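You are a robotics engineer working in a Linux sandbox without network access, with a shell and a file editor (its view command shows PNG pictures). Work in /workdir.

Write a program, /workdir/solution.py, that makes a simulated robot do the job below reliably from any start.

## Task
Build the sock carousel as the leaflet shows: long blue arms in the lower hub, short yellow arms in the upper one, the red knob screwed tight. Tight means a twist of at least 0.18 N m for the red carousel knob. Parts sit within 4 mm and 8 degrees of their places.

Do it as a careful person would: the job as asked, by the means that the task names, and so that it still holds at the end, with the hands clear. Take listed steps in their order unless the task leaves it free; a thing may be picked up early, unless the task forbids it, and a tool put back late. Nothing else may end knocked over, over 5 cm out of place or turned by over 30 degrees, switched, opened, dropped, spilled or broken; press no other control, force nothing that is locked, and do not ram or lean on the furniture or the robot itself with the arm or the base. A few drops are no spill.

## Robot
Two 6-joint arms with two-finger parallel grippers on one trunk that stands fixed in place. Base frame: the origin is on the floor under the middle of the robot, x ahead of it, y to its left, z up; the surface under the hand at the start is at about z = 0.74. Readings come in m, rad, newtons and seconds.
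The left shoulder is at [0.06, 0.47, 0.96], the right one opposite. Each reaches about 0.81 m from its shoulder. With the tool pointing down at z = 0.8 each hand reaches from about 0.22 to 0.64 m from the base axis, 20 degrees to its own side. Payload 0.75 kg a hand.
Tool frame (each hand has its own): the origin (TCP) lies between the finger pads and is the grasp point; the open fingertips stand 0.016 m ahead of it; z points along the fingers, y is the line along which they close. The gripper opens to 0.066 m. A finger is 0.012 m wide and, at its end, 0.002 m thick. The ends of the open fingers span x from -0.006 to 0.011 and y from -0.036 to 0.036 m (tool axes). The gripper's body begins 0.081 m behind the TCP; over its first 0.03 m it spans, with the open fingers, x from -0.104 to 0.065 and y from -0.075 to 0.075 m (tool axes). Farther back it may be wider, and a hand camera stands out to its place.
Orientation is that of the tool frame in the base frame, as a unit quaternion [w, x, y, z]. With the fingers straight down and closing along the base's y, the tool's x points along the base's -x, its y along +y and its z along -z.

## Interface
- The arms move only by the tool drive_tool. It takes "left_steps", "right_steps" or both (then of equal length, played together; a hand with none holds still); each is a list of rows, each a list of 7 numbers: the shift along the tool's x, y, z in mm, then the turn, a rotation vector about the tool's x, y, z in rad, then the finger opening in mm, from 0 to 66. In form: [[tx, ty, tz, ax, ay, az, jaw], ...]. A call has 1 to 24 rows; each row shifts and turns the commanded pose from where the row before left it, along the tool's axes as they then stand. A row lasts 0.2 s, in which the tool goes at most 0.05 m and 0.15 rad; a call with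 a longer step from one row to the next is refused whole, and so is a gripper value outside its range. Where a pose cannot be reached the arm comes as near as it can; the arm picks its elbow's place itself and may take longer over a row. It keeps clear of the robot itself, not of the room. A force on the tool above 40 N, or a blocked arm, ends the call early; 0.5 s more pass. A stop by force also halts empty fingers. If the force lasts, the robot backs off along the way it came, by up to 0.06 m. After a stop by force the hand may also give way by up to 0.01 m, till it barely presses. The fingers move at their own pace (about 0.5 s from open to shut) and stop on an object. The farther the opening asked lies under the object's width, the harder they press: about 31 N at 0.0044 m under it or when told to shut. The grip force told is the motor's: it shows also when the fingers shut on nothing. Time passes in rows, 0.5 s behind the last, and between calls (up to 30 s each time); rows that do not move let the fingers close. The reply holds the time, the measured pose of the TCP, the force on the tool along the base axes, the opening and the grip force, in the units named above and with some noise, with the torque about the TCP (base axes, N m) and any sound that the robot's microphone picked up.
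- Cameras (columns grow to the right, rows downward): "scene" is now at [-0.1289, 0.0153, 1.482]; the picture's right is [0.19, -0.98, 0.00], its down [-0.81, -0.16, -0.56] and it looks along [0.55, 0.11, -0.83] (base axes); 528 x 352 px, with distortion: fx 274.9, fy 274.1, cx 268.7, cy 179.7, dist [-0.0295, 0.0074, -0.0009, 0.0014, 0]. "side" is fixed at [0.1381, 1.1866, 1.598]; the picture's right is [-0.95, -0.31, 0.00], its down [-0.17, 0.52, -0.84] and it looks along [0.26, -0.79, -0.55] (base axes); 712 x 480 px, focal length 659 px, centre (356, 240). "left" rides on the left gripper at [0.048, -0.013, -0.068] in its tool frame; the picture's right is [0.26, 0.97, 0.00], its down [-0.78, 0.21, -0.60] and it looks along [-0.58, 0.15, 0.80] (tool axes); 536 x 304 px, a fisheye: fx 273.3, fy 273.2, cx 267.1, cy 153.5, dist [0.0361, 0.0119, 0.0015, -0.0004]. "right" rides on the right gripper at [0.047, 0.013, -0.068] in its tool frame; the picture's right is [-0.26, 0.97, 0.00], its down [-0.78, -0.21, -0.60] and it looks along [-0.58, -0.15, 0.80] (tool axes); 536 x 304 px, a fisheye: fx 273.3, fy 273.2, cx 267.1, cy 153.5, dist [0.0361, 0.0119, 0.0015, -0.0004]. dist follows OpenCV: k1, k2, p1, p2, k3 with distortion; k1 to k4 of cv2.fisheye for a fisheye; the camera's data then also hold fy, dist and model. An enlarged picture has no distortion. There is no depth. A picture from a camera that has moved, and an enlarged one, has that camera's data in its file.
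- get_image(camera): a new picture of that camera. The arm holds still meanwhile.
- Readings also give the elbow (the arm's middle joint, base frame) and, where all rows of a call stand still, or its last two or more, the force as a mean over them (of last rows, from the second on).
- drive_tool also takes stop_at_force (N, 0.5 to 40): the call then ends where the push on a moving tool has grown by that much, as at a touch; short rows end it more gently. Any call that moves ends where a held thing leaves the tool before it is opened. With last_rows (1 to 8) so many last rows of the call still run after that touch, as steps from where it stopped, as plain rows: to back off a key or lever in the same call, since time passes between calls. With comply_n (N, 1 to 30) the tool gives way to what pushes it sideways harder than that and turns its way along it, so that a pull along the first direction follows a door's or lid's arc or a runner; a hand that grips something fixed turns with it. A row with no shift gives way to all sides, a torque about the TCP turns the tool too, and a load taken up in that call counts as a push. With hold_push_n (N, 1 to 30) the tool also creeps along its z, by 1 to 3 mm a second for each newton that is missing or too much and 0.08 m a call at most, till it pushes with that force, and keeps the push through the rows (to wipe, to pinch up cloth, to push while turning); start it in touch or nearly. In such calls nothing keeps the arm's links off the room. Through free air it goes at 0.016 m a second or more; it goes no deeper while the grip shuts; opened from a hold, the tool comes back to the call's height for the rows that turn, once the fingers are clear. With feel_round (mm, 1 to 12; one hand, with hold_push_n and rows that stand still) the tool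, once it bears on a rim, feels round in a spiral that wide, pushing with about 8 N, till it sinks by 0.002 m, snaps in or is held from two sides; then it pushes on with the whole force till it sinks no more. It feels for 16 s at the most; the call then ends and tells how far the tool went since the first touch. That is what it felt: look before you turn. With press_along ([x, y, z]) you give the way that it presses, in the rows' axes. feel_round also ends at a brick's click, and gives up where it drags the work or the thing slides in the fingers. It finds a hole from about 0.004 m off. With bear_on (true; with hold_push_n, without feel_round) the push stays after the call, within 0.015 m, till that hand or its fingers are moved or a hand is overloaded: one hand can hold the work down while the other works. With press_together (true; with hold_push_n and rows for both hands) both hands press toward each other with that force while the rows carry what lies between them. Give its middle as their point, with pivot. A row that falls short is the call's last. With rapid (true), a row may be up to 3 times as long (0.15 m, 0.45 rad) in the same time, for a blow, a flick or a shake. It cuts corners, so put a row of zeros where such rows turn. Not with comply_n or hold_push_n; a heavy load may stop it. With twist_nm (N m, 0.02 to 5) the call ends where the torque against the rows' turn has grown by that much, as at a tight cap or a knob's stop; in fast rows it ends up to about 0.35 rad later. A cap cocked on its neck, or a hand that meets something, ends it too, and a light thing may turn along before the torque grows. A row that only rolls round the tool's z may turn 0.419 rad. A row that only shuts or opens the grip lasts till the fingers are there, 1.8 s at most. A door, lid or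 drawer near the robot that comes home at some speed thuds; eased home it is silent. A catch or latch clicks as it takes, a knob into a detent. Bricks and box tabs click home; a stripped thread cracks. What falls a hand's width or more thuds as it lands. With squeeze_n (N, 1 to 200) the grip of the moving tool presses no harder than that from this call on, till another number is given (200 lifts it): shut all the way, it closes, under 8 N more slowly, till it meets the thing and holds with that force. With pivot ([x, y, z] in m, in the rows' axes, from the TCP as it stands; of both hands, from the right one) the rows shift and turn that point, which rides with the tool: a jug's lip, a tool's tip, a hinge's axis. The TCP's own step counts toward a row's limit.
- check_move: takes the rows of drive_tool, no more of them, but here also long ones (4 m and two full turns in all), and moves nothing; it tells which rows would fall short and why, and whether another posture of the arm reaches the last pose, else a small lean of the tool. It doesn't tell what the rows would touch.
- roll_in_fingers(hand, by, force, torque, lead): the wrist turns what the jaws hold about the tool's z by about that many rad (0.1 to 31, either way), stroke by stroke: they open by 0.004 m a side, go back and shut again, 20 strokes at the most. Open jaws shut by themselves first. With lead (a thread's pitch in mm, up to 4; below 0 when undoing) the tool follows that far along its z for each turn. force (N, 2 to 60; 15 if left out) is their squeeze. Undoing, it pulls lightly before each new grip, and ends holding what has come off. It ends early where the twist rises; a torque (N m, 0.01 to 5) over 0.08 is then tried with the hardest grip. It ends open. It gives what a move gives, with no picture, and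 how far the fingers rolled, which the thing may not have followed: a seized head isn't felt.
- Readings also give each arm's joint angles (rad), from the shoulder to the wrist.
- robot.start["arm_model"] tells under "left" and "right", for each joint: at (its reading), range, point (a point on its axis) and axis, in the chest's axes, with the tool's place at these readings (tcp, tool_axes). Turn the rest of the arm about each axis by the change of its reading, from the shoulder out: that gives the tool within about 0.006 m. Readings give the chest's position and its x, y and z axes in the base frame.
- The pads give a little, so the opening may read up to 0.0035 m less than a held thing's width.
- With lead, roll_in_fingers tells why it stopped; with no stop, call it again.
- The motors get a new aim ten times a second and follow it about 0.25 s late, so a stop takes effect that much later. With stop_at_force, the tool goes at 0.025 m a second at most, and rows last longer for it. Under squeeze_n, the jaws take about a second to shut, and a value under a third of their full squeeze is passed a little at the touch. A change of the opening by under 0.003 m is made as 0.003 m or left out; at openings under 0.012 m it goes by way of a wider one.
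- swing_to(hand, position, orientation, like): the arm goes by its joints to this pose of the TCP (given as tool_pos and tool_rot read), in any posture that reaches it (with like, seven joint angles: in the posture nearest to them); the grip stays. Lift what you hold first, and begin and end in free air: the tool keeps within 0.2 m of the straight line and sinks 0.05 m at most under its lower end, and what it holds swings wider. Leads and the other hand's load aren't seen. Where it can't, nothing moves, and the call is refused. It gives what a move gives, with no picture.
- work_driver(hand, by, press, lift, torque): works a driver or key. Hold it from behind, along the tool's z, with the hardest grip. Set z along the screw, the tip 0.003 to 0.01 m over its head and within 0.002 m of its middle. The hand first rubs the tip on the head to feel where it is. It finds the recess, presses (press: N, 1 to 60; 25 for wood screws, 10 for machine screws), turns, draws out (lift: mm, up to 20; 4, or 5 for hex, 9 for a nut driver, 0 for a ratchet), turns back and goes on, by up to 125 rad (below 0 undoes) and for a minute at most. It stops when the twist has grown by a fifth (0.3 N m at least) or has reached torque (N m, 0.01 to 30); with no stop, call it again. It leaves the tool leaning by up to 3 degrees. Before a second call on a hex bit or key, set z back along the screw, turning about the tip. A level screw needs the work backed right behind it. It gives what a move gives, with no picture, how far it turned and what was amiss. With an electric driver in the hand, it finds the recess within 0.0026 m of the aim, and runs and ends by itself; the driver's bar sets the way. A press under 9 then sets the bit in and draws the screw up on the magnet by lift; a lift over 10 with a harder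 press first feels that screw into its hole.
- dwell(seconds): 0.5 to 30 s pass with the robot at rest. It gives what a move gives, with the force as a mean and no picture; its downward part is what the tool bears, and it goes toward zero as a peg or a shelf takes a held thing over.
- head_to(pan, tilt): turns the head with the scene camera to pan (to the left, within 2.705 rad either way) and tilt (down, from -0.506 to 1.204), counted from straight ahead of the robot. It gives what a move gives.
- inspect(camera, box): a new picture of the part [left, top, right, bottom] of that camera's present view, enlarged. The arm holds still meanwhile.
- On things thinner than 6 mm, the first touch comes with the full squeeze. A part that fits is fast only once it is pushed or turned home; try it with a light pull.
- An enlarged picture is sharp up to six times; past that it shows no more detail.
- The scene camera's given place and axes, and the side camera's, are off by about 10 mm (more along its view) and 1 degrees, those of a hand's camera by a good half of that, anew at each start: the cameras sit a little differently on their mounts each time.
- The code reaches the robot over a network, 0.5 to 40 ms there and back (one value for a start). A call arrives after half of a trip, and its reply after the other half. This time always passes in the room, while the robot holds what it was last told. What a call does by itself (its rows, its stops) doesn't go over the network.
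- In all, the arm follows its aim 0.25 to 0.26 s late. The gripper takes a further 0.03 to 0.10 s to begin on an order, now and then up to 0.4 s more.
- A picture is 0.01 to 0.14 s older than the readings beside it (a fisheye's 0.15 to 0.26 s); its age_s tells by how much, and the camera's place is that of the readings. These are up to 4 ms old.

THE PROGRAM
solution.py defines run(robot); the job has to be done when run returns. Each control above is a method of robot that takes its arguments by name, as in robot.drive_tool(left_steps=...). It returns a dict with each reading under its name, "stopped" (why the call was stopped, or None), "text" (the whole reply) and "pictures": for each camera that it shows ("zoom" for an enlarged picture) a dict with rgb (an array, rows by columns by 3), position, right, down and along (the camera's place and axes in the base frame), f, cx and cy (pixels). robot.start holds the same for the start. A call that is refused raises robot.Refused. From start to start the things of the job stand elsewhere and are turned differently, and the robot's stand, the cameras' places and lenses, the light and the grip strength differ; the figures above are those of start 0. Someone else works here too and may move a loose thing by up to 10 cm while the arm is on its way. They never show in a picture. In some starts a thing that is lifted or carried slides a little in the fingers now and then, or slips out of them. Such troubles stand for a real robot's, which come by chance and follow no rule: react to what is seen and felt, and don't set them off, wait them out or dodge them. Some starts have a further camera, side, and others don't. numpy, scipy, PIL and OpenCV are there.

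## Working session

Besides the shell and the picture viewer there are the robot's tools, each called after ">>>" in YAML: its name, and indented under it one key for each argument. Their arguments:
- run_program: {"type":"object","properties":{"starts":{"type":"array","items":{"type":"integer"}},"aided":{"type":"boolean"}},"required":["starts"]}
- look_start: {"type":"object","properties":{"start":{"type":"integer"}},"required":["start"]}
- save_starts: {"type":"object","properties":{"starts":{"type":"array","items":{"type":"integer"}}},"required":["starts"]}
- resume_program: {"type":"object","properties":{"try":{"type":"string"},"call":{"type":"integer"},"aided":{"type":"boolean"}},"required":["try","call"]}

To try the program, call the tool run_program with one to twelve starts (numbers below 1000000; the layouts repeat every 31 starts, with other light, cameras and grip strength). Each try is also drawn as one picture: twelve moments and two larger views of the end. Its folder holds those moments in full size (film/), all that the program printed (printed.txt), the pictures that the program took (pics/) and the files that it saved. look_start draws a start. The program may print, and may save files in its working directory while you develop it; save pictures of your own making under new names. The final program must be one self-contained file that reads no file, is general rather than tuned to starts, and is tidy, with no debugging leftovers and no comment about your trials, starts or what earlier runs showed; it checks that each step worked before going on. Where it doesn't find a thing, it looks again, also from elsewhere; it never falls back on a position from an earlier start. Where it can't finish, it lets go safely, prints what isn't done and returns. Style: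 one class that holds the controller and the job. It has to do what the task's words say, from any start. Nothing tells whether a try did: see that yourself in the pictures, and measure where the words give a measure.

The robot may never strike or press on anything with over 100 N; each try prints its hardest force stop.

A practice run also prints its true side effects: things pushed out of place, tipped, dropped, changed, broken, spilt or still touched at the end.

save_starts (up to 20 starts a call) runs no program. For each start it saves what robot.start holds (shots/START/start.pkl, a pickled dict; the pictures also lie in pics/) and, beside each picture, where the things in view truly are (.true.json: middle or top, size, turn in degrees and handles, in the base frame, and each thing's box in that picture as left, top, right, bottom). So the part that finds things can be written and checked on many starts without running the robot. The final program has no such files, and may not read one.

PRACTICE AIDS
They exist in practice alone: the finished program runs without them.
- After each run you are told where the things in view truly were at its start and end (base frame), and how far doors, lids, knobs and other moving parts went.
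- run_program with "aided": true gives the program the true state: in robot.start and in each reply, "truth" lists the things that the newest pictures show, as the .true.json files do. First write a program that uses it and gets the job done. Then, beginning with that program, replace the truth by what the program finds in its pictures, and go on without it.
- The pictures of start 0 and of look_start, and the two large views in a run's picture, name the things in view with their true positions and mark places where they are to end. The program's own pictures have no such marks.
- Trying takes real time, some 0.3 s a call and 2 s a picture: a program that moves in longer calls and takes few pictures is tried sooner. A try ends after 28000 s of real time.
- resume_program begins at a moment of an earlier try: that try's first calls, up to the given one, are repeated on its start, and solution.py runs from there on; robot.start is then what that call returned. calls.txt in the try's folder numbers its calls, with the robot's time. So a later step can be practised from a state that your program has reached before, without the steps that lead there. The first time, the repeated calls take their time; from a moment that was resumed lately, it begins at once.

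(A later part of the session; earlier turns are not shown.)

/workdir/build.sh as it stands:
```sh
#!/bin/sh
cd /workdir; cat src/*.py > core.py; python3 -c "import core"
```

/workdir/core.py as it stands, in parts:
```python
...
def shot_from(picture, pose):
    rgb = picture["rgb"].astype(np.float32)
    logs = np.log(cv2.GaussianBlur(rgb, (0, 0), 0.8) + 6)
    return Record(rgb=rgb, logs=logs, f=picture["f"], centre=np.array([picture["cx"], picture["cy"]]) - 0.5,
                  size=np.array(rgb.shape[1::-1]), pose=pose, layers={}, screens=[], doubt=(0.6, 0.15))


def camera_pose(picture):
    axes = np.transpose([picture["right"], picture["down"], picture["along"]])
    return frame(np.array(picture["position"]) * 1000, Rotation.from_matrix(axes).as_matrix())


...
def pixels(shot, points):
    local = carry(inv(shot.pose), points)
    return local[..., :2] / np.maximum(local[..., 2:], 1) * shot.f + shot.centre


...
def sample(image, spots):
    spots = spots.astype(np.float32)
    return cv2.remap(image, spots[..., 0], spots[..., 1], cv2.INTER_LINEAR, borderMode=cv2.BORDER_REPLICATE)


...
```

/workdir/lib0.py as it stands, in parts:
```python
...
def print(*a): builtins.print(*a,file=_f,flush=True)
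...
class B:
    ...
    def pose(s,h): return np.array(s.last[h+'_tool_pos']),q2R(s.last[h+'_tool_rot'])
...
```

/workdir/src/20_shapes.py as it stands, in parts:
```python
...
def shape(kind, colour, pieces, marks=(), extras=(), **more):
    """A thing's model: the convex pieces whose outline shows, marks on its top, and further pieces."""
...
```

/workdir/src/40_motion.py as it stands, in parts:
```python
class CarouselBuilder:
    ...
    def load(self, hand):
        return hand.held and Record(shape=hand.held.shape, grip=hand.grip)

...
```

>>> run_program:
  starts: [0,1,2,3,4,5,6,7,8,9,10,11]

```text
start 0: the program ran to its end; ended at 7 s after 17 calls; force stops 0; side effects: none; picture: runs/013_start0/film.png
truly, at the start (base frame, m): carousel foot middle [0.397, 0.048, 0.859], turned -35.0 degrees; blue hub middle [0.399, 0.443, 0.76], turned 121.0 degrees; long blue peg arm middle [0.647, 0.501, 0.756], turned -29.0 degrees; long blue peg arm middle [0.345, 0.332, 0.756], turned -66.0 degrees; long blue peg arm middle [0.57, 0.362, 0.768], turned -3.0 degrees; long blue peg arm middle [0.568, 0.322, 0.768], turned -3.0 degrees; long blue peg arm middle [0.515, 0.244, 0.763], turned -54.0 degrees; yellow hub middle [0.413, -0.231, 0.76], turned 77.0 degrees; short yellow peg arm middle [0.532, -0.087, 0.748], turned 16.0 degrees; short yellow peg arm middle [0.551, -0.195, 0.768], turned 0.0 degrees; short yellow peg arm middle [0.551, -0.235, 0.768], turned 0.0 degrees; short yellow peg arm middle [0.551, -0.275, 0.768], turned 0.0 degrees; short yellow peg arm middle [0.569, -0.386, 0.749], turned 149.0 degrees; white carousel post middle [0.49, 0.423, 0.785], turned 88.0 degrees; white flanged spool middle [0.432, -0.112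, 0.776], turned -34.0 degrees; teal hub cover middle [0.435, -0.324, 0.761], turned -90.0 degrees
truly, at the end (base frame, m): carousel foot middle [0.397, 0.048, 0.859], turned -35.0 degrees; blue hub middle [0.399, 0.443, 0.76], turned 121.0 degrees; long blue peg arm middle [0.647, 0.501, 0.756], turned -29.0 degrees; long blue peg arm middle [0.345, 0.332, 0.756], turned -66.0 degrees; long blue peg arm middle [0.57, 0.362, 0.768], turned -3.0 degrees; long blue peg arm middle [0.568, 0.322, 0.768], turned -3.0 degrees; long blue peg arm middle [0.515, 0.244, 0.763], turned -54.0 degrees; yellow hub middle [0.413, -0.231, 0.76], turned 77.0 degrees; short yellow peg arm middle [0.532, -0.087, 0.748], turned 16.0 degrees; short yellow peg arm middle [0.551, -0.195, 0.768], turned 0.0 degrees; short yellow peg arm middle [0.551, -0.235, 0.768], turned 0.0 degrees; short yellow peg arm middle [0.551, -0.275, 0.768], turned 0.0 degrees; short yellow peg arm middle [0.569, -0.386, 0.749], turned 149.0 degrees; white carousel post middle [0.49, 0.423, 0.785], turned 88.0 degrees; white flanged spool middle [0.432, -0.112, 0.776], turned -34.0 degrees; teal hub cover middle [0.435, -0.324, 0.761], turned -90.0 degrees

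start 1: the program ran to its end; ended at 6 s after 17 calls; force stops 0; side effects: none; picture: runs/013_start1/film.png
truly, at the start (base frame, m): carousel foot middle [0.512, 0.087, 0.859], turned 96.0 degrees; blue hub middle [0.461, 0.443, 0.76], turned -173.0 degrees; long blue peg arm middle [0.632, 0.536, 0.744], turned -6.0 degrees; long blue peg arm middle [0.618, 0.415, 0.768], turned 0.0 degrees; long blue peg arm middle [0.401, 0.284, 0.756], turned 72.0 degrees; long blue peg arm middle [0.618, 0.335, 0.768], turned 0.0 degrees; long blue peg arm middle [0.493, 0.333, 0.764], turned -133.0 degrees; yellow hub middle [0.485, -0.235, 0.76], turned -90.0 degrees; short yellow peg arm middle [0.601, -0.155, 0.768], turned 0.0 degrees; short yellow peg arm middle [0.42, -0.275, 0.749], turned -89.0 degrees; short yellow peg arm middle [0.601, -0.235, 0.768], turned 0.0 degrees; short yellow peg arm middle [0.601, -0.275, 0.768], turned 0.0 degrees; short yellow peg arm middle [0.601, -0.386, 0.749], turned 128.0 degrees; white carousel post middle [0.392, 0.381, 0.777], turned -164.0 degrees; white flanged spool middle [0.385, -0.191, 0.768], turned -126.0 degrees; teal hub cover middle [0.504, -0.331, 0.761], turned -160.0 degrees
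truly, at the end (base frame, m): carousel foot middle [0.512, 0.087, 0.859], turned 96.0 degrees; blue hub middle [0.461, 0.443, 0.76], turned -173.0 degrees; long blue peg arm middle [0.632, 0.536, 0.744], turned -6.0 degrees; long blue peg arm middle [0.618, 0.415, 0.768], turned 0.0 degrees; long blue peg arm middle [0.401, 0.284, 0.756], turned 72.0 degrees; long blue peg arm middle [0.618, 0.335, 0.768], turned 0.0 degrees; long blue peg arm middle [0.493, 0.333, 0.764], turned -133.0 degrees; yellow hub middle [0.485, -0.235, 0.76], turned -90.0 degrees; short yellow peg arm middle [0.601, -0.155, 0.768], turned 0.0 degrees; short yellow peg arm middle [0.42, -0.275, 0.749], turned -89.0 degrees; short yellow peg arm middle [0.601, -0.235, 0.768], turned 0.0 degrees; short yellow peg arm middle [0.601, -0.275, 0.768], turned 0.0 degrees; short yellow peg arm middle [0.601, -0.386, 0.749], turned 128.0 degrees; white carousel post middle [0.392, 0.381, 0.777], turned -164.0 degrees; white flanged spool middle [0.385, -0.191, 0.768], turned -126.0 degrees; teal hub cover middle [0.504, -0.331, 0.761], turned -160.0 degrees

start 2: the program ran to its end; ended at 7 s after 17 calls; force stops 0; side effects: none; picture: runs/013_start2/film.png
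truly, at the start (base frame, m): carousel foot middle [0.487, -0.034, 0.859], turned 88.0 degrees; blue hub middle [0.361, 0.418, 0.757], turned 67.0 degrees; long blue peg arm middle [0.554, 0.457, 0.759], turned 170.0 degrees; long blue peg arm middle [0.568, 0.365, 0.768], turned 0.0 degrees; long blue peg arm middle [0.568, 0.325, 0.768], turned 0.0 degrees; long blue peg arm middle [0.568, 0.285, 0.768], turned 0.0 degrees; long blue peg arm middle [0.572, 0.205, 0.763], turned -139.0 degrees; yellow hub middle [0.445, -0.292, 0.76], turned -87.0 degrees; short yellow peg arm middle [0.556, -0.206, 0.768], turned 3.0 degrees; short yellow peg arm middle [0.559, -0.246, 0.768], turned 3.0 degrees; short yellow peg arm middle [0.561, -0.286, 0.768], turned 3.0 degrees; short yellow peg arm middle [0.563, -0.326, 0.768], turned 3.0 degrees; short yellow peg arm middle [0.565, -0.366, 0.768], turned 3.0 degrees; white carousel post middle [0.336, 0.315, 0.777], turned 128.0 degrees; white flanged spool middle [0.352, -0.161, 0.768], turned -35.0 degrees; teal hub cover middle [0.446, -0.365, 0.761], turned 86.0 degrees
truly, at the end (base frame, m): carousel foot middle [0.487, -0.034, 0.859], turned 88.0 degrees; blue hub middle [0.361, 0.418, 0.757], turned 67.0 degrees; long blue peg arm middle [0.554, 0.457, 0.759], turned 170.0 degrees; long blue peg arm middle [0.568, 0.365, 0.768], turned 0.0 degrees; long blue peg arm middle [0.568, 0.325, 0.768], turned 0.0 degrees; long blue peg arm middle [0.568, 0.285, 0.768], turned 0.0 degrees; long blue peg arm middle [0.572, 0.205, 0.763], turned -139.0 degrees; yellow hub middle [0.445, -0.292, 0.76], turned -87.0 degrees; short yellow peg arm middle [0.556, -0.206, 0.768], turned 3.0 degrees; short yellow peg arm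 middle [0.559, -0.246, 0.768], turned 3.0 degrees; short yellow peg arm middle [0.561, -0.286, 0.768], turned 3.0 degrees; short yellow peg arm middle [0.563, -0.326, 0.768], turned 3.0 degrees; short yellow peg arm middle [0.565, -0.366, 0.768], turned 3.0 degrees; white carousel post middle [0.336, 0.315, 0.777], turned 128.0 degrees; white flanged spool middle [0.352, -0.161, 0.768], turned -35.0 degrees; teal hub cover middle [0.446, -0.365, 0.761], turned 86.0 degrees

start 3: the program ran to its end; ended at 6 s after 17 calls; force stops 0; side effects: none; picture: runs/013_start3/film.png
truly, at the start (base frame, m): carousel foot middle [0.528, 0.114, 0.859], turned 55.0 degrees; blue hub middle [0.443, 0.526, 0.758], turned -95.0 degrees; long blue peg arm middle [0.608, 0.522, 0.762], turned -110.0 degrees; long blue peg arm middle [0.428, 0.376, 0.759], turned -116.0 degrees; long blue peg arm middle [0.63, 0.378, 0.768], turned -5.0 degrees; long blue peg arm middle [0.626, 0.338, 0.768], turned -5.0 degrees; long blue peg arm middle [0.578, 0.274, 0.764], turned 159.0 degrees; yellow hub middle [0.505, -0.2, 0.76], turned 0.0 degrees; short yellow peg arm middle [0.432, -0.088, 0.748], turned -92.0 degrees; short yellow peg arm middle [0.542, -0.318, 0.763], turned 92.0 degrees; short yellow peg arm middle [0.623, -0.212, 0.768], turned 4.0 degrees; short yellow peg arm middle [0.626, -0.252, 0.768], turned 4.0 degrees; short yellow peg arm middle [0.577, -0.353, 0.75], turned 46.0 degrees; white carousel post middle [0.706, 0.482, 0.785], turned 121.0 degrees; white flanged spool middle [0.404, -0.241, 0.768], turned -10.0 degrees; teal hub cover middle [0.418, -0.327, 0.753], turned -11.0 degrees
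truly, at the end (base frame, m): carousel foot middle [0.528, 0.114, 0.859], turned 55.0 degrees; blue hub middle [0.443, 0.526, 0.758], turned -95.0 degrees; long blue peg arm middle [0.608, 0.522, 0.762], turned -110.0 degrees; long blue peg arm middle [0.428, 0.376, 0.759], turned -116.0 degrees; long blue peg arm middle [0.63, 0.378, 0.768], turned -5.0 degrees; long blue peg arm middle [0.626, 0.338, 0.768], turned -5.0 degrees; long blue peg arm middle [0.578, 0.274, 0.764], turned 159.0 degrees; yellow hub middle [0.505, -0.2, 0.76], turned 0.0 degrees; short yellow peg arm middle [0.432, -0.088, 0.748], turned -92.0 degrees; short yellow peg arm middle [0.542, -0.318, 0.763], turned 92.0 degrees; short yellow peg arm middle [0.623, -0.212, 0.768], turned 4.0 degrees; short yellow peg arm middle [0.626, -0.252, 0.768], turned 4.0 degrees; short yellow peg arm middle [0.577, -0.353, 0.75], turned 46.0 degrees; white carousel post middle [0.706, 0.482, 0.785], turned 121.0 degrees; white flanged spool middle [0.404, -0.241, 0.768], turned -10.0 degrees; teal hub cover middle [0.418, -0.327, 0.753], turned -11.0 degrees

start 4: the program ran to its end; ended at 7 s after 17 calls; force stops 0; side effects: none; picture: runs/013_start4/film.png
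truly, at the start (base frame, m): carousel foot middle [0.473, 0.079, 0.859], turned 139.0 degrees; blue hub middle [0.496, 0.521, 0.757], turned -14.0 degrees; long blue peg arm middle [0.647, 0.52, 0.756], turned -3.0 degrees; long blue peg arm middle [0.618, 0.415, 0.768], turned 0.0 degrees; long blue peg arm middle [0.553, 0.446, 0.767], turned 172.0 degrees; long blue peg arm middle [0.585, 0.191, 0.744], turned -16.0 degrees; long blue peg arm middle [0.519, 0.308, 0.764], turned -165.0 degrees; yellow hub middle [0.474, -0.251, 0.76], turned -82.0 degrees; short yellow peg arm middle [0.555, -0.087, 0.749], turned -101.0 degrees; short yellow peg arm middle [0.583, -0.195, 0.768], turned 8.0 degrees; short yellow peg arm middle [0.588, -0.235, 0.768], turned 8.0 degrees; short yellow peg arm middle [0.555, -0.267, 0.752], turned 100.0 degrees; short yellow peg arm middle [0.545, -0.396, 0.749], turned 93.0 degrees; white carousel post middle [0.393, 0.41, 0.777], turned 53.0 degrees; white flanged spool middle [0.427, -0.174, 0.776], turned 47.0 degrees; teal hub cover middle [0.417, -0.341, 0.756], turned -50.0 degrees
truly, at the end (base frame, m): carousel foot middle [0.473, 0.079, 0.859], turned 139.0 degrees; blue hub middle [0.496, 0.521, 0.757], turned -14.0 degrees; long blue peg arm middle [0.647, 0.52, 0.756], turned -3.0 degrees; long blue peg arm middle [0.618, 0.415, 0.768], turned 0.0 degrees; long blue peg arm middle [0.553, 0.446, 0.767], turned 172.0 degrees; long blue peg arm middle [0.585, 0.191, 0.744], turned -16.0 degrees; long blue peg arm middle [0.519, 0.308, 0.764], turned -165.0 degrees; yellow hub middle [0.474, -0.251, 0.76], turned -82.0 degrees; short yellow peg arm middle [0.555, -0.087, 0.749], turned -101.0 degrees; short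 yellow peg arm middle [0.583, -0.195, 0.768], turned 8.0 degrees; short yellow peg arm middle [0.588, -0.235, 0.768], turned 8.0 degrees; short yellow peg arm middle [0.555, -0.267, 0.752], turned 100.0 degrees; short yellow peg arm middle [0.545, -0.396, 0.749], turned 93.0 degrees; white carousel post middle [0.393, 0.41, 0.777], turned 53.0 degrees; white flanged spool middle [0.427, -0.174, 0.776], turned 47.0 degrees; teal hub cover middle [0.417, -0.341, 0.756], turned -50.0 degrees

start 5: the program ran to its end; ended at 7 s after 17 calls; force stops 0; side effects: none; picture: runs/013_start5/film.png
truly, at the start (base frame, m): carousel foot middle [0.575, 0.078, 0.859], turned -21.0 degrees; blue hub middle [0.399, 0.357, 0.758], turned -98.0 degrees; long blue peg arm middle [0.624, 0.485, 0.765], turned -172.0 degrees; long blue peg arm middle [0.384, 0.475, 0.756], turned -128.0 degrees; long blue peg arm middle [0.598, 0.385, 0.768], turned 8.0 degrees; long blue peg arm middle [0.59, 0.269, 0.763], turned -83.0 degrees; long blue peg arm middle [0.464, 0.246, 0.764], turned -3.0 degrees; yellow hub middle [0.485, -0.235, 0.76], turned -90.0 degrees; short yellow peg arm middle [0.391, -0.227, 0.756], turned -39.0 degrees; short yellow peg arm middle [0.601, -0.195, 0.768], turned 0.0 degrees; short yellow peg arm middle [0.601, -0.235, 0.768], turned 0.0 degrees; short yellow peg arm middle [0.601, -0.275, 0.768], turned 0.0 degrees; short yellow peg arm middle [0.601, -0.315, 0.768], turned 0.0 degrees; white carousel post middle [0.474, 0.517, 0.777], turned -12.0 degrees; white flanged spool middle [0.403, -0.126, 0.768], turned 119.0 degrees; teal hub cover middle [0.494, -0.349, 0.761], turned 35.0 degrees
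truly, at the end (base frame, m): carousel foot middle [0.575, 0.078, 0.859], turned -21.0 degrees; blue hub middle [0.399, 0.357, 0.758], turned -98.0 degrees; long blue peg arm middle [0.624, 0.485, 0.765], turned -172.0 degrees; long blue peg arm middle [0.384, 0.475, 0.756], turned -128.0 degrees; long blue peg arm middle [0.598, 0.385, 0.768], turned 8.0 degrees; long blue peg arm middle [0.59, 0.269, 0.763], turned -83.0 degrees; long blue peg arm middle [0.464, 0.246, 0.764], turned -3.0 degrees; yellow hub middle [0.485, -0.235, 0.76], turned -90.0 degrees; short yellow peg arm middle [0.391, -0.227, 0.756], turned -39.0 degrees; short yellow peg arm middle [0.601, -0.195, 0.768], turned 0.0 degrees; short yellow peg arm middle [0.601, -0.235, 0.768], turned 0.0 degrees; short yellow peg arm middle [0.601, -0.275, 0.768], turned 0.0 degrees; short yellow peg arm middle [0.601, -0.315, 0.768], turned 0.0 degrees; white carousel post middle [0.474, 0.517, 0.777], turned -12.0 degrees; white flanged spool middle [0.403, -0.126, 0.768], turned 119.0 degrees; teal hub cover middle [0.494, -0.349, 0.761], turned 35.0 degrees

start 6: the program ran to its end; ended at 7 s after 17 calls; force stops 0; side effects: none; picture: runs/013_start6/film.png
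truly, at the start (base frame, m): carousel foot middle [0.482, 0.006, 0.859], turned -40.0 degrees; blue hub middle [0.421, 0.262, 0.758], turned -8.0 degrees; long blue peg arm middle [0.396, 0.417, 0.756], turned 53.0 degrees; long blue peg arm middle [0.622, 0.462, 0.749], turned 11.0 degrees; long blue peg arm middle [0.618, 0.325, 0.768], turned 0.0 degrees; long blue peg arm middle [0.618, 0.285, 0.768], turned 0.0 degrees; long blue peg arm middle [0.618, 0.245, 0.768], turned 0.0 degrees; yellow hub middle [0.51, -0.314, 0.76], turned 84.0 degrees; short yellow peg arm middle [0.589, -0.15, 0.75], turned -162.0 degrees; short yellow peg arm middle [0.601, -0.245, 0.768], turned 0.0 degrees; short yellow peg arm middle [0.601, -0.285, 0.768], turned 0.0 degrees; short yellow peg arm middle [0.601, -0.325, 0.768], turned 0.0 degrees; short yellow peg arm middle [0.601, -0.365, 0.768], turned 0.0 degrees; white carousel post middle [0.436, 0.332, 0.785], turned 67.0 degrees; white flanged spool middle [0.406, -0.181, 0.768], turned -74.0 degrees; teal hub cover middle [0.451, -0.402, 0.761], turned 7.0 degrees
truly, at the end (base frame, m): carousel foot middle [0.482, 0.006, 0.859], turned -40.0 degrees; blue hub middle [0.421, 0.262, 0.758], turned -8.0 degrees; long blue peg arm middle [0.396, 0.417, 0.756], turned 53.0 degrees; long blue peg arm middle [0.622, 0.462, 0.749], turned 11.0 degrees; long blue peg arm middle [0.618, 0.325, 0.768], turned 0.0 degrees; long blue peg arm middle [0.618, 0.285, 0.768], turned 0.0 degrees; long blue peg arm middle [0.618, 0.245, 0.768], turned 0.0 degrees; yellow hub middle [0.51, -0.314, 0.76], turned 84.0 degrees; short yellow peg arm middle [0.589, -0.15, 0.75], turned -162.0 degrees; short yellow peg arm middle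 [0.601, -0.245, 0.768], turned 0.0 degrees; short yellow peg arm middle [0.601, -0.285, 0.768], turned 0.0 degrees; short yellow peg arm middle [0.601, -0.325, 0.768], turned 0.0 degrees; short yellow peg arm middle [0.601, -0.365, 0.768], turned 0.0 degrees; white carousel post middle [0.436, 0.332, 0.785], turned 67.0 degrees; white flanged spool middle [0.406, -0.181, 0.768], turned -74.0 degrees; teal hub cover middle [0.451, -0.402, 0.761], turned 7.0 degrees

start 7: the program ran to its end; ended at 7 s after 17 calls; force stops 0; side effects: none; picture: runs/013_start7/film.png
truly, at the start (base frame, m): carousel foot middle [0.538, 0.075, 0.859], turned -158.0 degrees; blue hub middle [0.463, 0.47, 0.76], turned 82.0 degrees; long blue peg arm middle [0.679, 0.523, 0.744], turned -34.0 degrees; long blue peg arm middle [0.592, 0.4, 0.764], turned -90.0 degrees; long blue peg arm middle [0.406, 0.265, 0.756], turned -72.0 degrees; long blue peg arm middle [0.526, 0.255, 0.764], turned -98.0 degrees; long blue peg arm middle [0.616, 0.274, 0.768], turned 0.0 degrees; yellow hub middle [0.513, -0.212, 0.76], turned 172.0 degrees; short yellow peg arm middle [0.6, -0.105, 0.752], turned -5.0 degrees; short yellow peg arm middle [0.44, -0.261, 0.751], turned -11.0 degrees; short yellow peg arm middle [0.617, -0.232, 0.768], turned -4.0 degrees; short yellow peg arm middle [0.591, -0.351, 0.764], turned -169.0 degrees; short yellow peg arm middle [0.611, -0.311, 0.768], turned -4.0 degrees; white carousel post middle [0.549, 0.439, 0.785], turned -9.0 degrees; white flanged spool middle [0.39, -0.184, 0.768], turned -52.0 degrees; teal hub cover middle [0.488, -0.338, 0.761], turned 63.0 degrees
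truly, at the end (base frame, m): carousel foot middle [0.538, 0.075, 0.859], turned -158.0 degrees; blue hub middle [0.463, 0.47, 0.76], turned 82.0 degrees; long blue peg arm middle [0.679, 0.523, 0.744], turned -34.0 degrees; long blue peg arm middle [0.592, 0.4, 0.764], turned -90.0 degrees; long blue peg arm middle [0.406, 0.265, 0.756], turned -72.0 degrees; long blue peg arm middle [0.526, 0.255, 0.764], turned -98.0 degrees; long blue peg arm middle [0.616, 0.274, 0.768], turned 0.0 degrees; yellow hub middle [0.513, -0.212, 0.76], turned 172.0 degrees; short yellow peg arm middle [0.6, -0.105, 0.752], turned -5.0 degrees; short yellow peg arm middle [0.44, -0.261, 0.751], turned -11.0 degrees; short yellow peg arm middle [0.617, -0.232, 0.768], turned -4.0 degrees; short yellow peg arm middle [0.591, -0.351, 0.764], turned -169.0 degrees; short yellow peg arm middle [0.611, -0.311, 0.768], turned -4.0 degrees; white carousel post middle [0.549, 0.439, 0.785], turned -9.0 degrees; white flanged spool middle [0.39, -0.184, 0.768], turned -52.0 degrees; teal hub cover middle [0.488, -0.338, 0.761], turned 63.0 degrees

start 8: the program ran to its end; ended at 7 s after 17 calls; force stops 0; side effects: none; picture: runs/013_start8/film.png
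truly, at the start (base frame, m): carousel foot middle [0.569, 0.087, 0.859], turned -75.0 degrees; blue hub middle [0.494, 0.524, 0.752], turned -11.0 degrees; long blue peg arm middle [0.634, 0.491, 0.762], turned -99.0 degrees; long blue peg arm middle [0.595, 0.376, 0.768], turned -2.0 degrees; long blue peg arm middle [0.389, 0.413, 0.756], turned -118.0 degrees; long blue peg arm middle [0.522, 0.258, 0.764], turned -111.0 degrees; long blue peg arm middle [0.617, 0.296, 0.764], turned -86.0 degrees; yellow hub middle [0.432, -0.231, 0.76], turned -149.0 degrees; short yellow peg arm middle [0.601, -0.155, 0.768], turned 0.0 degrees; short yellow peg arm middle [0.601, -0.195, 0.768], turned 0.0 degrees; short yellow peg arm middle [0.601, -0.235, 0.768], turned 0.0 degrees; short yellow peg arm middle [0.492, -0.301, 0.752], turned -7.0 degrees; short yellow peg arm middle [0.534, -0.349, 0.752], turned 174.0 degrees; white carousel post middle [0.689, 0.476, 0.785], turned 163.0 degrees; white flanged spool middle [0.49, -0.112, 0.776], turned 3.0 degrees; teal hub cover middle [0.417, -0.353, 0.756], turned 161.0 degrees
truly, at the end (base frame, m): carousel foot middle [0.569, 0.087, 0.859], turned -75.0 degrees; blue hub middle [0.494, 0.524, 0.752], turned -11.0 degrees; long blue peg arm middle [0.634, 0.491, 0.762], turned -99.0 degrees; long blue peg arm middle [0.595, 0.376, 0.768], turned -2.0 degrees; long blue peg arm middle [0.389, 0.413, 0.756], turned -118.0 degrees; long blue peg arm middle [0.522, 0.258, 0.764], turned -111.0 degrees; long blue peg arm middle [0.617, 0.296, 0.764], turned -86.0 degrees; yellow hub middle [0.432, -0.231, 0.76], turned -149.0 degrees; short yellow peg arm middle [0.601, -0.155, 0.768], turned 0.0 degrees; short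 yellow peg arm middle [0.601, -0.195, 0.768], turned 0.0 degrees; short yellow peg arm middle [0.601, -0.235, 0.768], turned 0.0 degrees; short yellow peg arm middle [0.492, -0.301, 0.752], turned -7.0 degrees; short yellow peg arm middle [0.534, -0.349, 0.752], turned 174.0 degrees; white carousel post middle [0.689, 0.476, 0.785], turned 163.0 degrees; white flanged spool middle [0.49, -0.112, 0.776], turned 3.0 degrees; teal hub cover middle [0.417, -0.353, 0.756], turned 161.0 degrees

start 9: the program ran to its end; ended at 7 s after 17 calls; force stops 0; side effects: none; picture: runs/013_start9/film.png
truly, at the start (base frame, m): carousel foot middle [0.511, 0.071, 0.859], turned -130.0 degrees; blue hub middle [0.493, 0.437, 0.76], turned -92.0 degrees; long blue peg arm middle [0.626, 0.443, 0.768], turned -2.0 degrees; long blue peg arm middle [0.531, 0.508, 0.759], turned 25.0 degrees; long blue peg arm middle [0.472, 0.37, 0.764], turned -171.0 degrees; long blue peg arm middle [0.543, 0.305, 0.766], turned -177.0 degrees; long blue peg arm middle [0.62, 0.258, 0.766], turned 163.0 degrees; yellow hub middle [0.505, -0.238, 0.76], turned -89.0 degrees; short yellow peg arm middle [0.534, -0.152, 0.752], turned 138.0 degrees; short yellow peg arm middle [0.621, -0.197, 0.768], turned 1.0 degrees; short yellow peg arm middle [0.621, -0.237, 0.768], turned 1.0 degrees; short yellow peg arm middle [0.621, -0.277, 0.768], turned 1.0 degrees; short yellow peg arm middle [0.622, -0.317, 0.768], turned 1.0 degrees; white carousel post middle [0.404, 0.493, 0.777], turned 112.0 degrees; white flanged spool middle [0.392, -0.206, 0.768], turned -155.0 degrees; teal hub cover middle [0.439, -0.32, 0.753], turned -84.0 degrees
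truly, at the end (base frame, m): carousel foot middle [0.511, 0.071, 0.859], turned -130.0 degrees; blue hub middle [0.493, 0.437, 0.76], turned -92.0 degrees; long blue peg arm middle [0.626, 0.443, 0.768], turned -2.0 degrees; long blue peg arm middle [0.531, 0.508, 0.759], turned 25.0 degrees; long blue peg arm middle [0.472, 0.37, 0.764], turned -171.0 degrees; long blue peg arm middle [0.543, 0.305, 0.766], turned -177.0 degrees; long blue peg arm middle [0.62, 0.258, 0.766], turned 163.0 degrees; yellow hub middle [0.505, -0.238, 0.76], turned -89.0 degrees; short yellow peg arm middle [0.534, -0.152, 0.752], turned 138.0 degrees; short yellow peg arm middle [0.621, -0.197, 0.768], turned 1.0 degrees; short yellow peg arm middle [0.621, -0.237, 0.768], turned 1.0 degrees; short yellow peg arm middle [0.621, -0.277, 0.768], turned 1.0 degrees; short yellow peg arm middle [0.622, -0.317, 0.768], turned 1.0 degrees; white carousel post middle [0.404, 0.493, 0.777], turned 112.0 degrees; white flanged spool middle [0.392, -0.206, 0.768], turned -155.0 degrees; teal hub cover middle [0.439, -0.32, 0.753], turned -84.0 degrees

start 10: the program ran to its end; ended at 6 s after 17 calls; force stops 0; side effects: none; picture: runs/013_start10/film.png
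truly, at the start (base frame, m): carousel foot middle [0.539, -0.047, 0.859], turned 7.0 degrees; blue hub middle [0.505, 0.328, 0.76], turned -18.0 degrees; long blue peg arm middle [0.4, 0.23, 0.744], turned -88.0 degrees; long blue peg arm middle [0.685, 0.42, 0.756], turned 3.0 degrees; long blue peg arm middle [0.53, 0.382, 0.764], turned 179.0 degrees; long blue peg arm middle [0.616, 0.231, 0.768], turned -1.0 degrees; long blue peg arm middle [0.523, 0.108, 0.756], turned -25.0 degrees; yellow hub middle [0.485, -0.335, 0.76], turned -90.0 degrees; short yellow peg arm middle [0.569, -0.192, 0.749], turned -150.0 degrees; short yellow peg arm middle [0.601, -0.295, 0.768], turned 0.0 degrees; short yellow peg arm middle [0.601, -0.335, 0.768], turned 0.0 degrees; short yellow peg arm middle [0.601, -0.375, 0.768], turned 0.0 degrees; short yellow peg arm middle [0.601, -0.415, 0.768], turned 0.0 degrees; white carousel post middle [0.578, 0.425, 0.777], turned 2.0 degrees; white flanged spool middle [0.395, -0.234, 0.768], turned -4.0 degrees; teal hub cover middle [0.467, -0.419, 0.761], turned 75.0 degrees
truly, at the end (base frame, m): carousel foot middle [0.539, -0.047, 0.859], turned 7.0 degrees; blue hub middle [0.505, 0.328, 0.76], turned -18.0 degrees; long blue peg arm middle [0.4, 0.23, 0.744], turned -88.0 degrees; long blue peg arm middle [0.685, 0.42, 0.756], turned 3.0 degrees; long blue peg arm middle [0.53, 0.382, 0.764], turned 179.0 degrees; long blue peg arm middle [0.616, 0.231, 0.768], turned -1.0 degrees; long blue peg arm middle [0.523, 0.108, 0.756], turned -25.0 degrees; yellow hub middle [0.485, -0.335, 0.76], turned -90.0 degrees; short yellow peg arm middle [0.569, -0.192, 0.749], turned -150.0 degrees; short yellow peg arm middle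 [0.601, -0.295, 0.768], turned 0.0 degrees; short yellow peg arm middle [0.601, -0.335, 0.768], turned 0.0 degrees; short yellow peg arm middle [0.601, -0.375, 0.768], turned 0.0 degrees; short yellow peg arm middle [0.601, -0.415, 0.768], turned 0.0 degrees; white carousel post middle [0.578, 0.425, 0.777], turned 2.0 degrees; white flanged spool middle [0.395, -0.234, 0.768], turned -4.0 degrees; teal hub cover middle [0.467, -0.419, 0.761], turned 75.0 degrees

start 11: the program ran to its end; ended at 7 s after 17 calls; force stops 0; side effects: none; picture: runs/013_start11/film.png
truly, at the start (base frame, m): carousel foot middle [0.509, -0.046, 0.859], turned 85.0 degrees; blue hub middle [0.502, 0.331, 0.76], turned 77.0 degrees; long blue peg arm middle [0.519, 0.433, 0.744], turned 179.0 degrees; long blue peg arm middle [0.653, 0.425, 0.759], turned 29.0 degrees; long blue peg arm middle [0.402, 0.372, 0.756], turned -88.0 degrees; long blue peg arm middle [0.62, 0.24, 0.768], turned -1.0 degrees; long blue peg arm middle [0.62, 0.2, 0.768], turned -1.0 degrees; yellow hub middle [0.505, -0.321, 0.76], turned -43.0 degrees; short yellow peg arm middle [0.612, -0.259, 0.768], turned -1.0 degrees; short yellow peg arm middle [0.612, -0.315, 0.768], turned 171.0 degrees; short yellow peg arm middle [0.443, -0.371, 0.752], turned 98.0 degrees; short yellow peg arm middle [0.61, -0.379, 0.768], turned -1.0 degrees; short yellow peg arm middle [0.609, -0.419, 0.768], turned -1.0 degrees; white carousel post middle [0.565, 0.279, 0.785], turned -119.0 degrees; white flanged spool middle [0.469, -0.228, 0.776], turned 120.0 degrees; teal hub cover middle [0.493, -0.426, 0.761], turned -91.0 degrees
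truly, at the end (base frame, m): carousel foot middle [0.509, -0.046, 0.859], turned 85.0 degrees; blue hub middle [0.502, 0.331, 0.76], turned 77.0 degrees; long blue peg arm middle [0.519, 0.433, 0.744], turned 179.0 degrees; long blue peg arm middle [0.653, 0.425, 0.759], turned 29.0 degrees; long blue peg arm middle [0.402, 0.372, 0.756], turned -88.0 degrees; long blue peg arm middle [0.62, 0.24, 0.768], turned -1.0 degrees; long blue peg arm middle [0.62, 0.2, 0.768], turned -1.0 degrees; yellow hub middle [0.505, -0.321, 0.76], turned -43.0 degrees; short yellow peg arm middle [0.612, -0.259, 0.768], turned -1.0 degrees; short yellow peg arm middle [0.612, -0.315, 0.768], turned 171.0 degrees; short yellow peg arm middle [0.443, -0.371, 0.752], turned 98.0 degrees; short yellow peg arm middle [0.61, -0.379, 0.768], turned -1.0 degrees; short yellow peg arm middle [0.609, -0.419, 0.768], turned -1.0 degrees; white carousel post middle [0.565, 0.279, 0.785], turned -119.0 degrees; white flanged spool middle [0.469, -0.228, 0.776], turned 120.0 degrees; teal hub cover middle [0.493, -0.426, 0.761], turned -91.0 degrees
```

```bash
cd /workdir; cat > src/32_mosaic.py <<'E'


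def stitched(tiles):
    """One picture from enlarged parts of the same view."""
    f = np.mean([tile["f"] for tile in tiles])
    corners = np.array([(np.array([(0, 0), tile["rgb"].shape[1::-1]]) - (tile["cx"], tile["cy"])) * f / tile["f"]
                        for tile in tiles])
    centre = -corners[:, 0].min(0)
    size = tuple((corners[:, 1].max(0) + centre).astype(int).tolist())
    total = np.full((size[1], size[0], 4), 1e-6, np.float32)
    for tile in tiles:
        scale, (rows, columns, _) = f / tile["f"], tile["rgb"].shape
        shift = centre - 0.5 - scale * (np.array([tile["cx"], tile["cy"]]) - 0.5)
        weight = np.outer(np.bartlett(rows), np.bartlett(columns))[..., None]
        total += cv2.warpAffine(np.float32(np.dstack([tile["rgb"] * weight, weight])), np.c_[scale * np.eye(2), shift], size)
    return {**tiles[0], "rgb": total[..., :3] / total[..., 3:], "f": f, "cx": centre[0], "cy": centre[1]}


def rays(shot, spots):
    return np.c_[(spots - shot.centre) / shot.f, np.ones(len(spots))] @ shot.pose[:3, :3].T


def onto_level(shot, spots, z):
    """Where the rays through pixels meet a height."""
    lines = rays(shot, np.reshape(spots, (-1, 2)))
    return shot.pose[:3, 3] + lines * ((z - shot.pose[2, 3]) / lines[:, 2:])
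E
./build.sh; cat > sc.py <<'E'
from dev import *
import glob,tru
def scene(s):
    f=sorted(glob.glob(f'/workdir/runs/01[3-9]_start{s}/scene.pkl')+glob.glob(f'/workdir/runs/0[2-9]?_start{s}/scene.pkl'))[0]
    p=stitched(pickle.load(open(f,'rb'))); return shot_from(p,camera_pose(p))
def top(shot,z=745,x=(850,260),y=(660,-560),im=None):
    X,Y=np.meshgrid(np.arange(x[0],x[1],-1.),np.arange(y[0],y[1],-1.),indexing='ij')
    return sample(shot.rgb if im is None else im,pixels(shot,np.dstack([X,Y,X*0+z])))
E
python3 -c "
from sc import *
ims=[cv2.resize(top(scene(s))[...,::-1],None,fx=.66,fy=.66,interpolation=cv2.INTER_AREA) for s in (0,1,3,4,7,8,10,11)]
cv2.imwrite('v/a.png',np.vstack([np.hstack(ims[i:i+2]) for i in range(0,8,2)]))
print(scene(0).size)
"
```

```text
[1801  938][ WARN:0@2.522] global loadsave.cpp:1063 imwrite_ Unsupported depth image for selected encoder is fallbacked to CV_8U.
```

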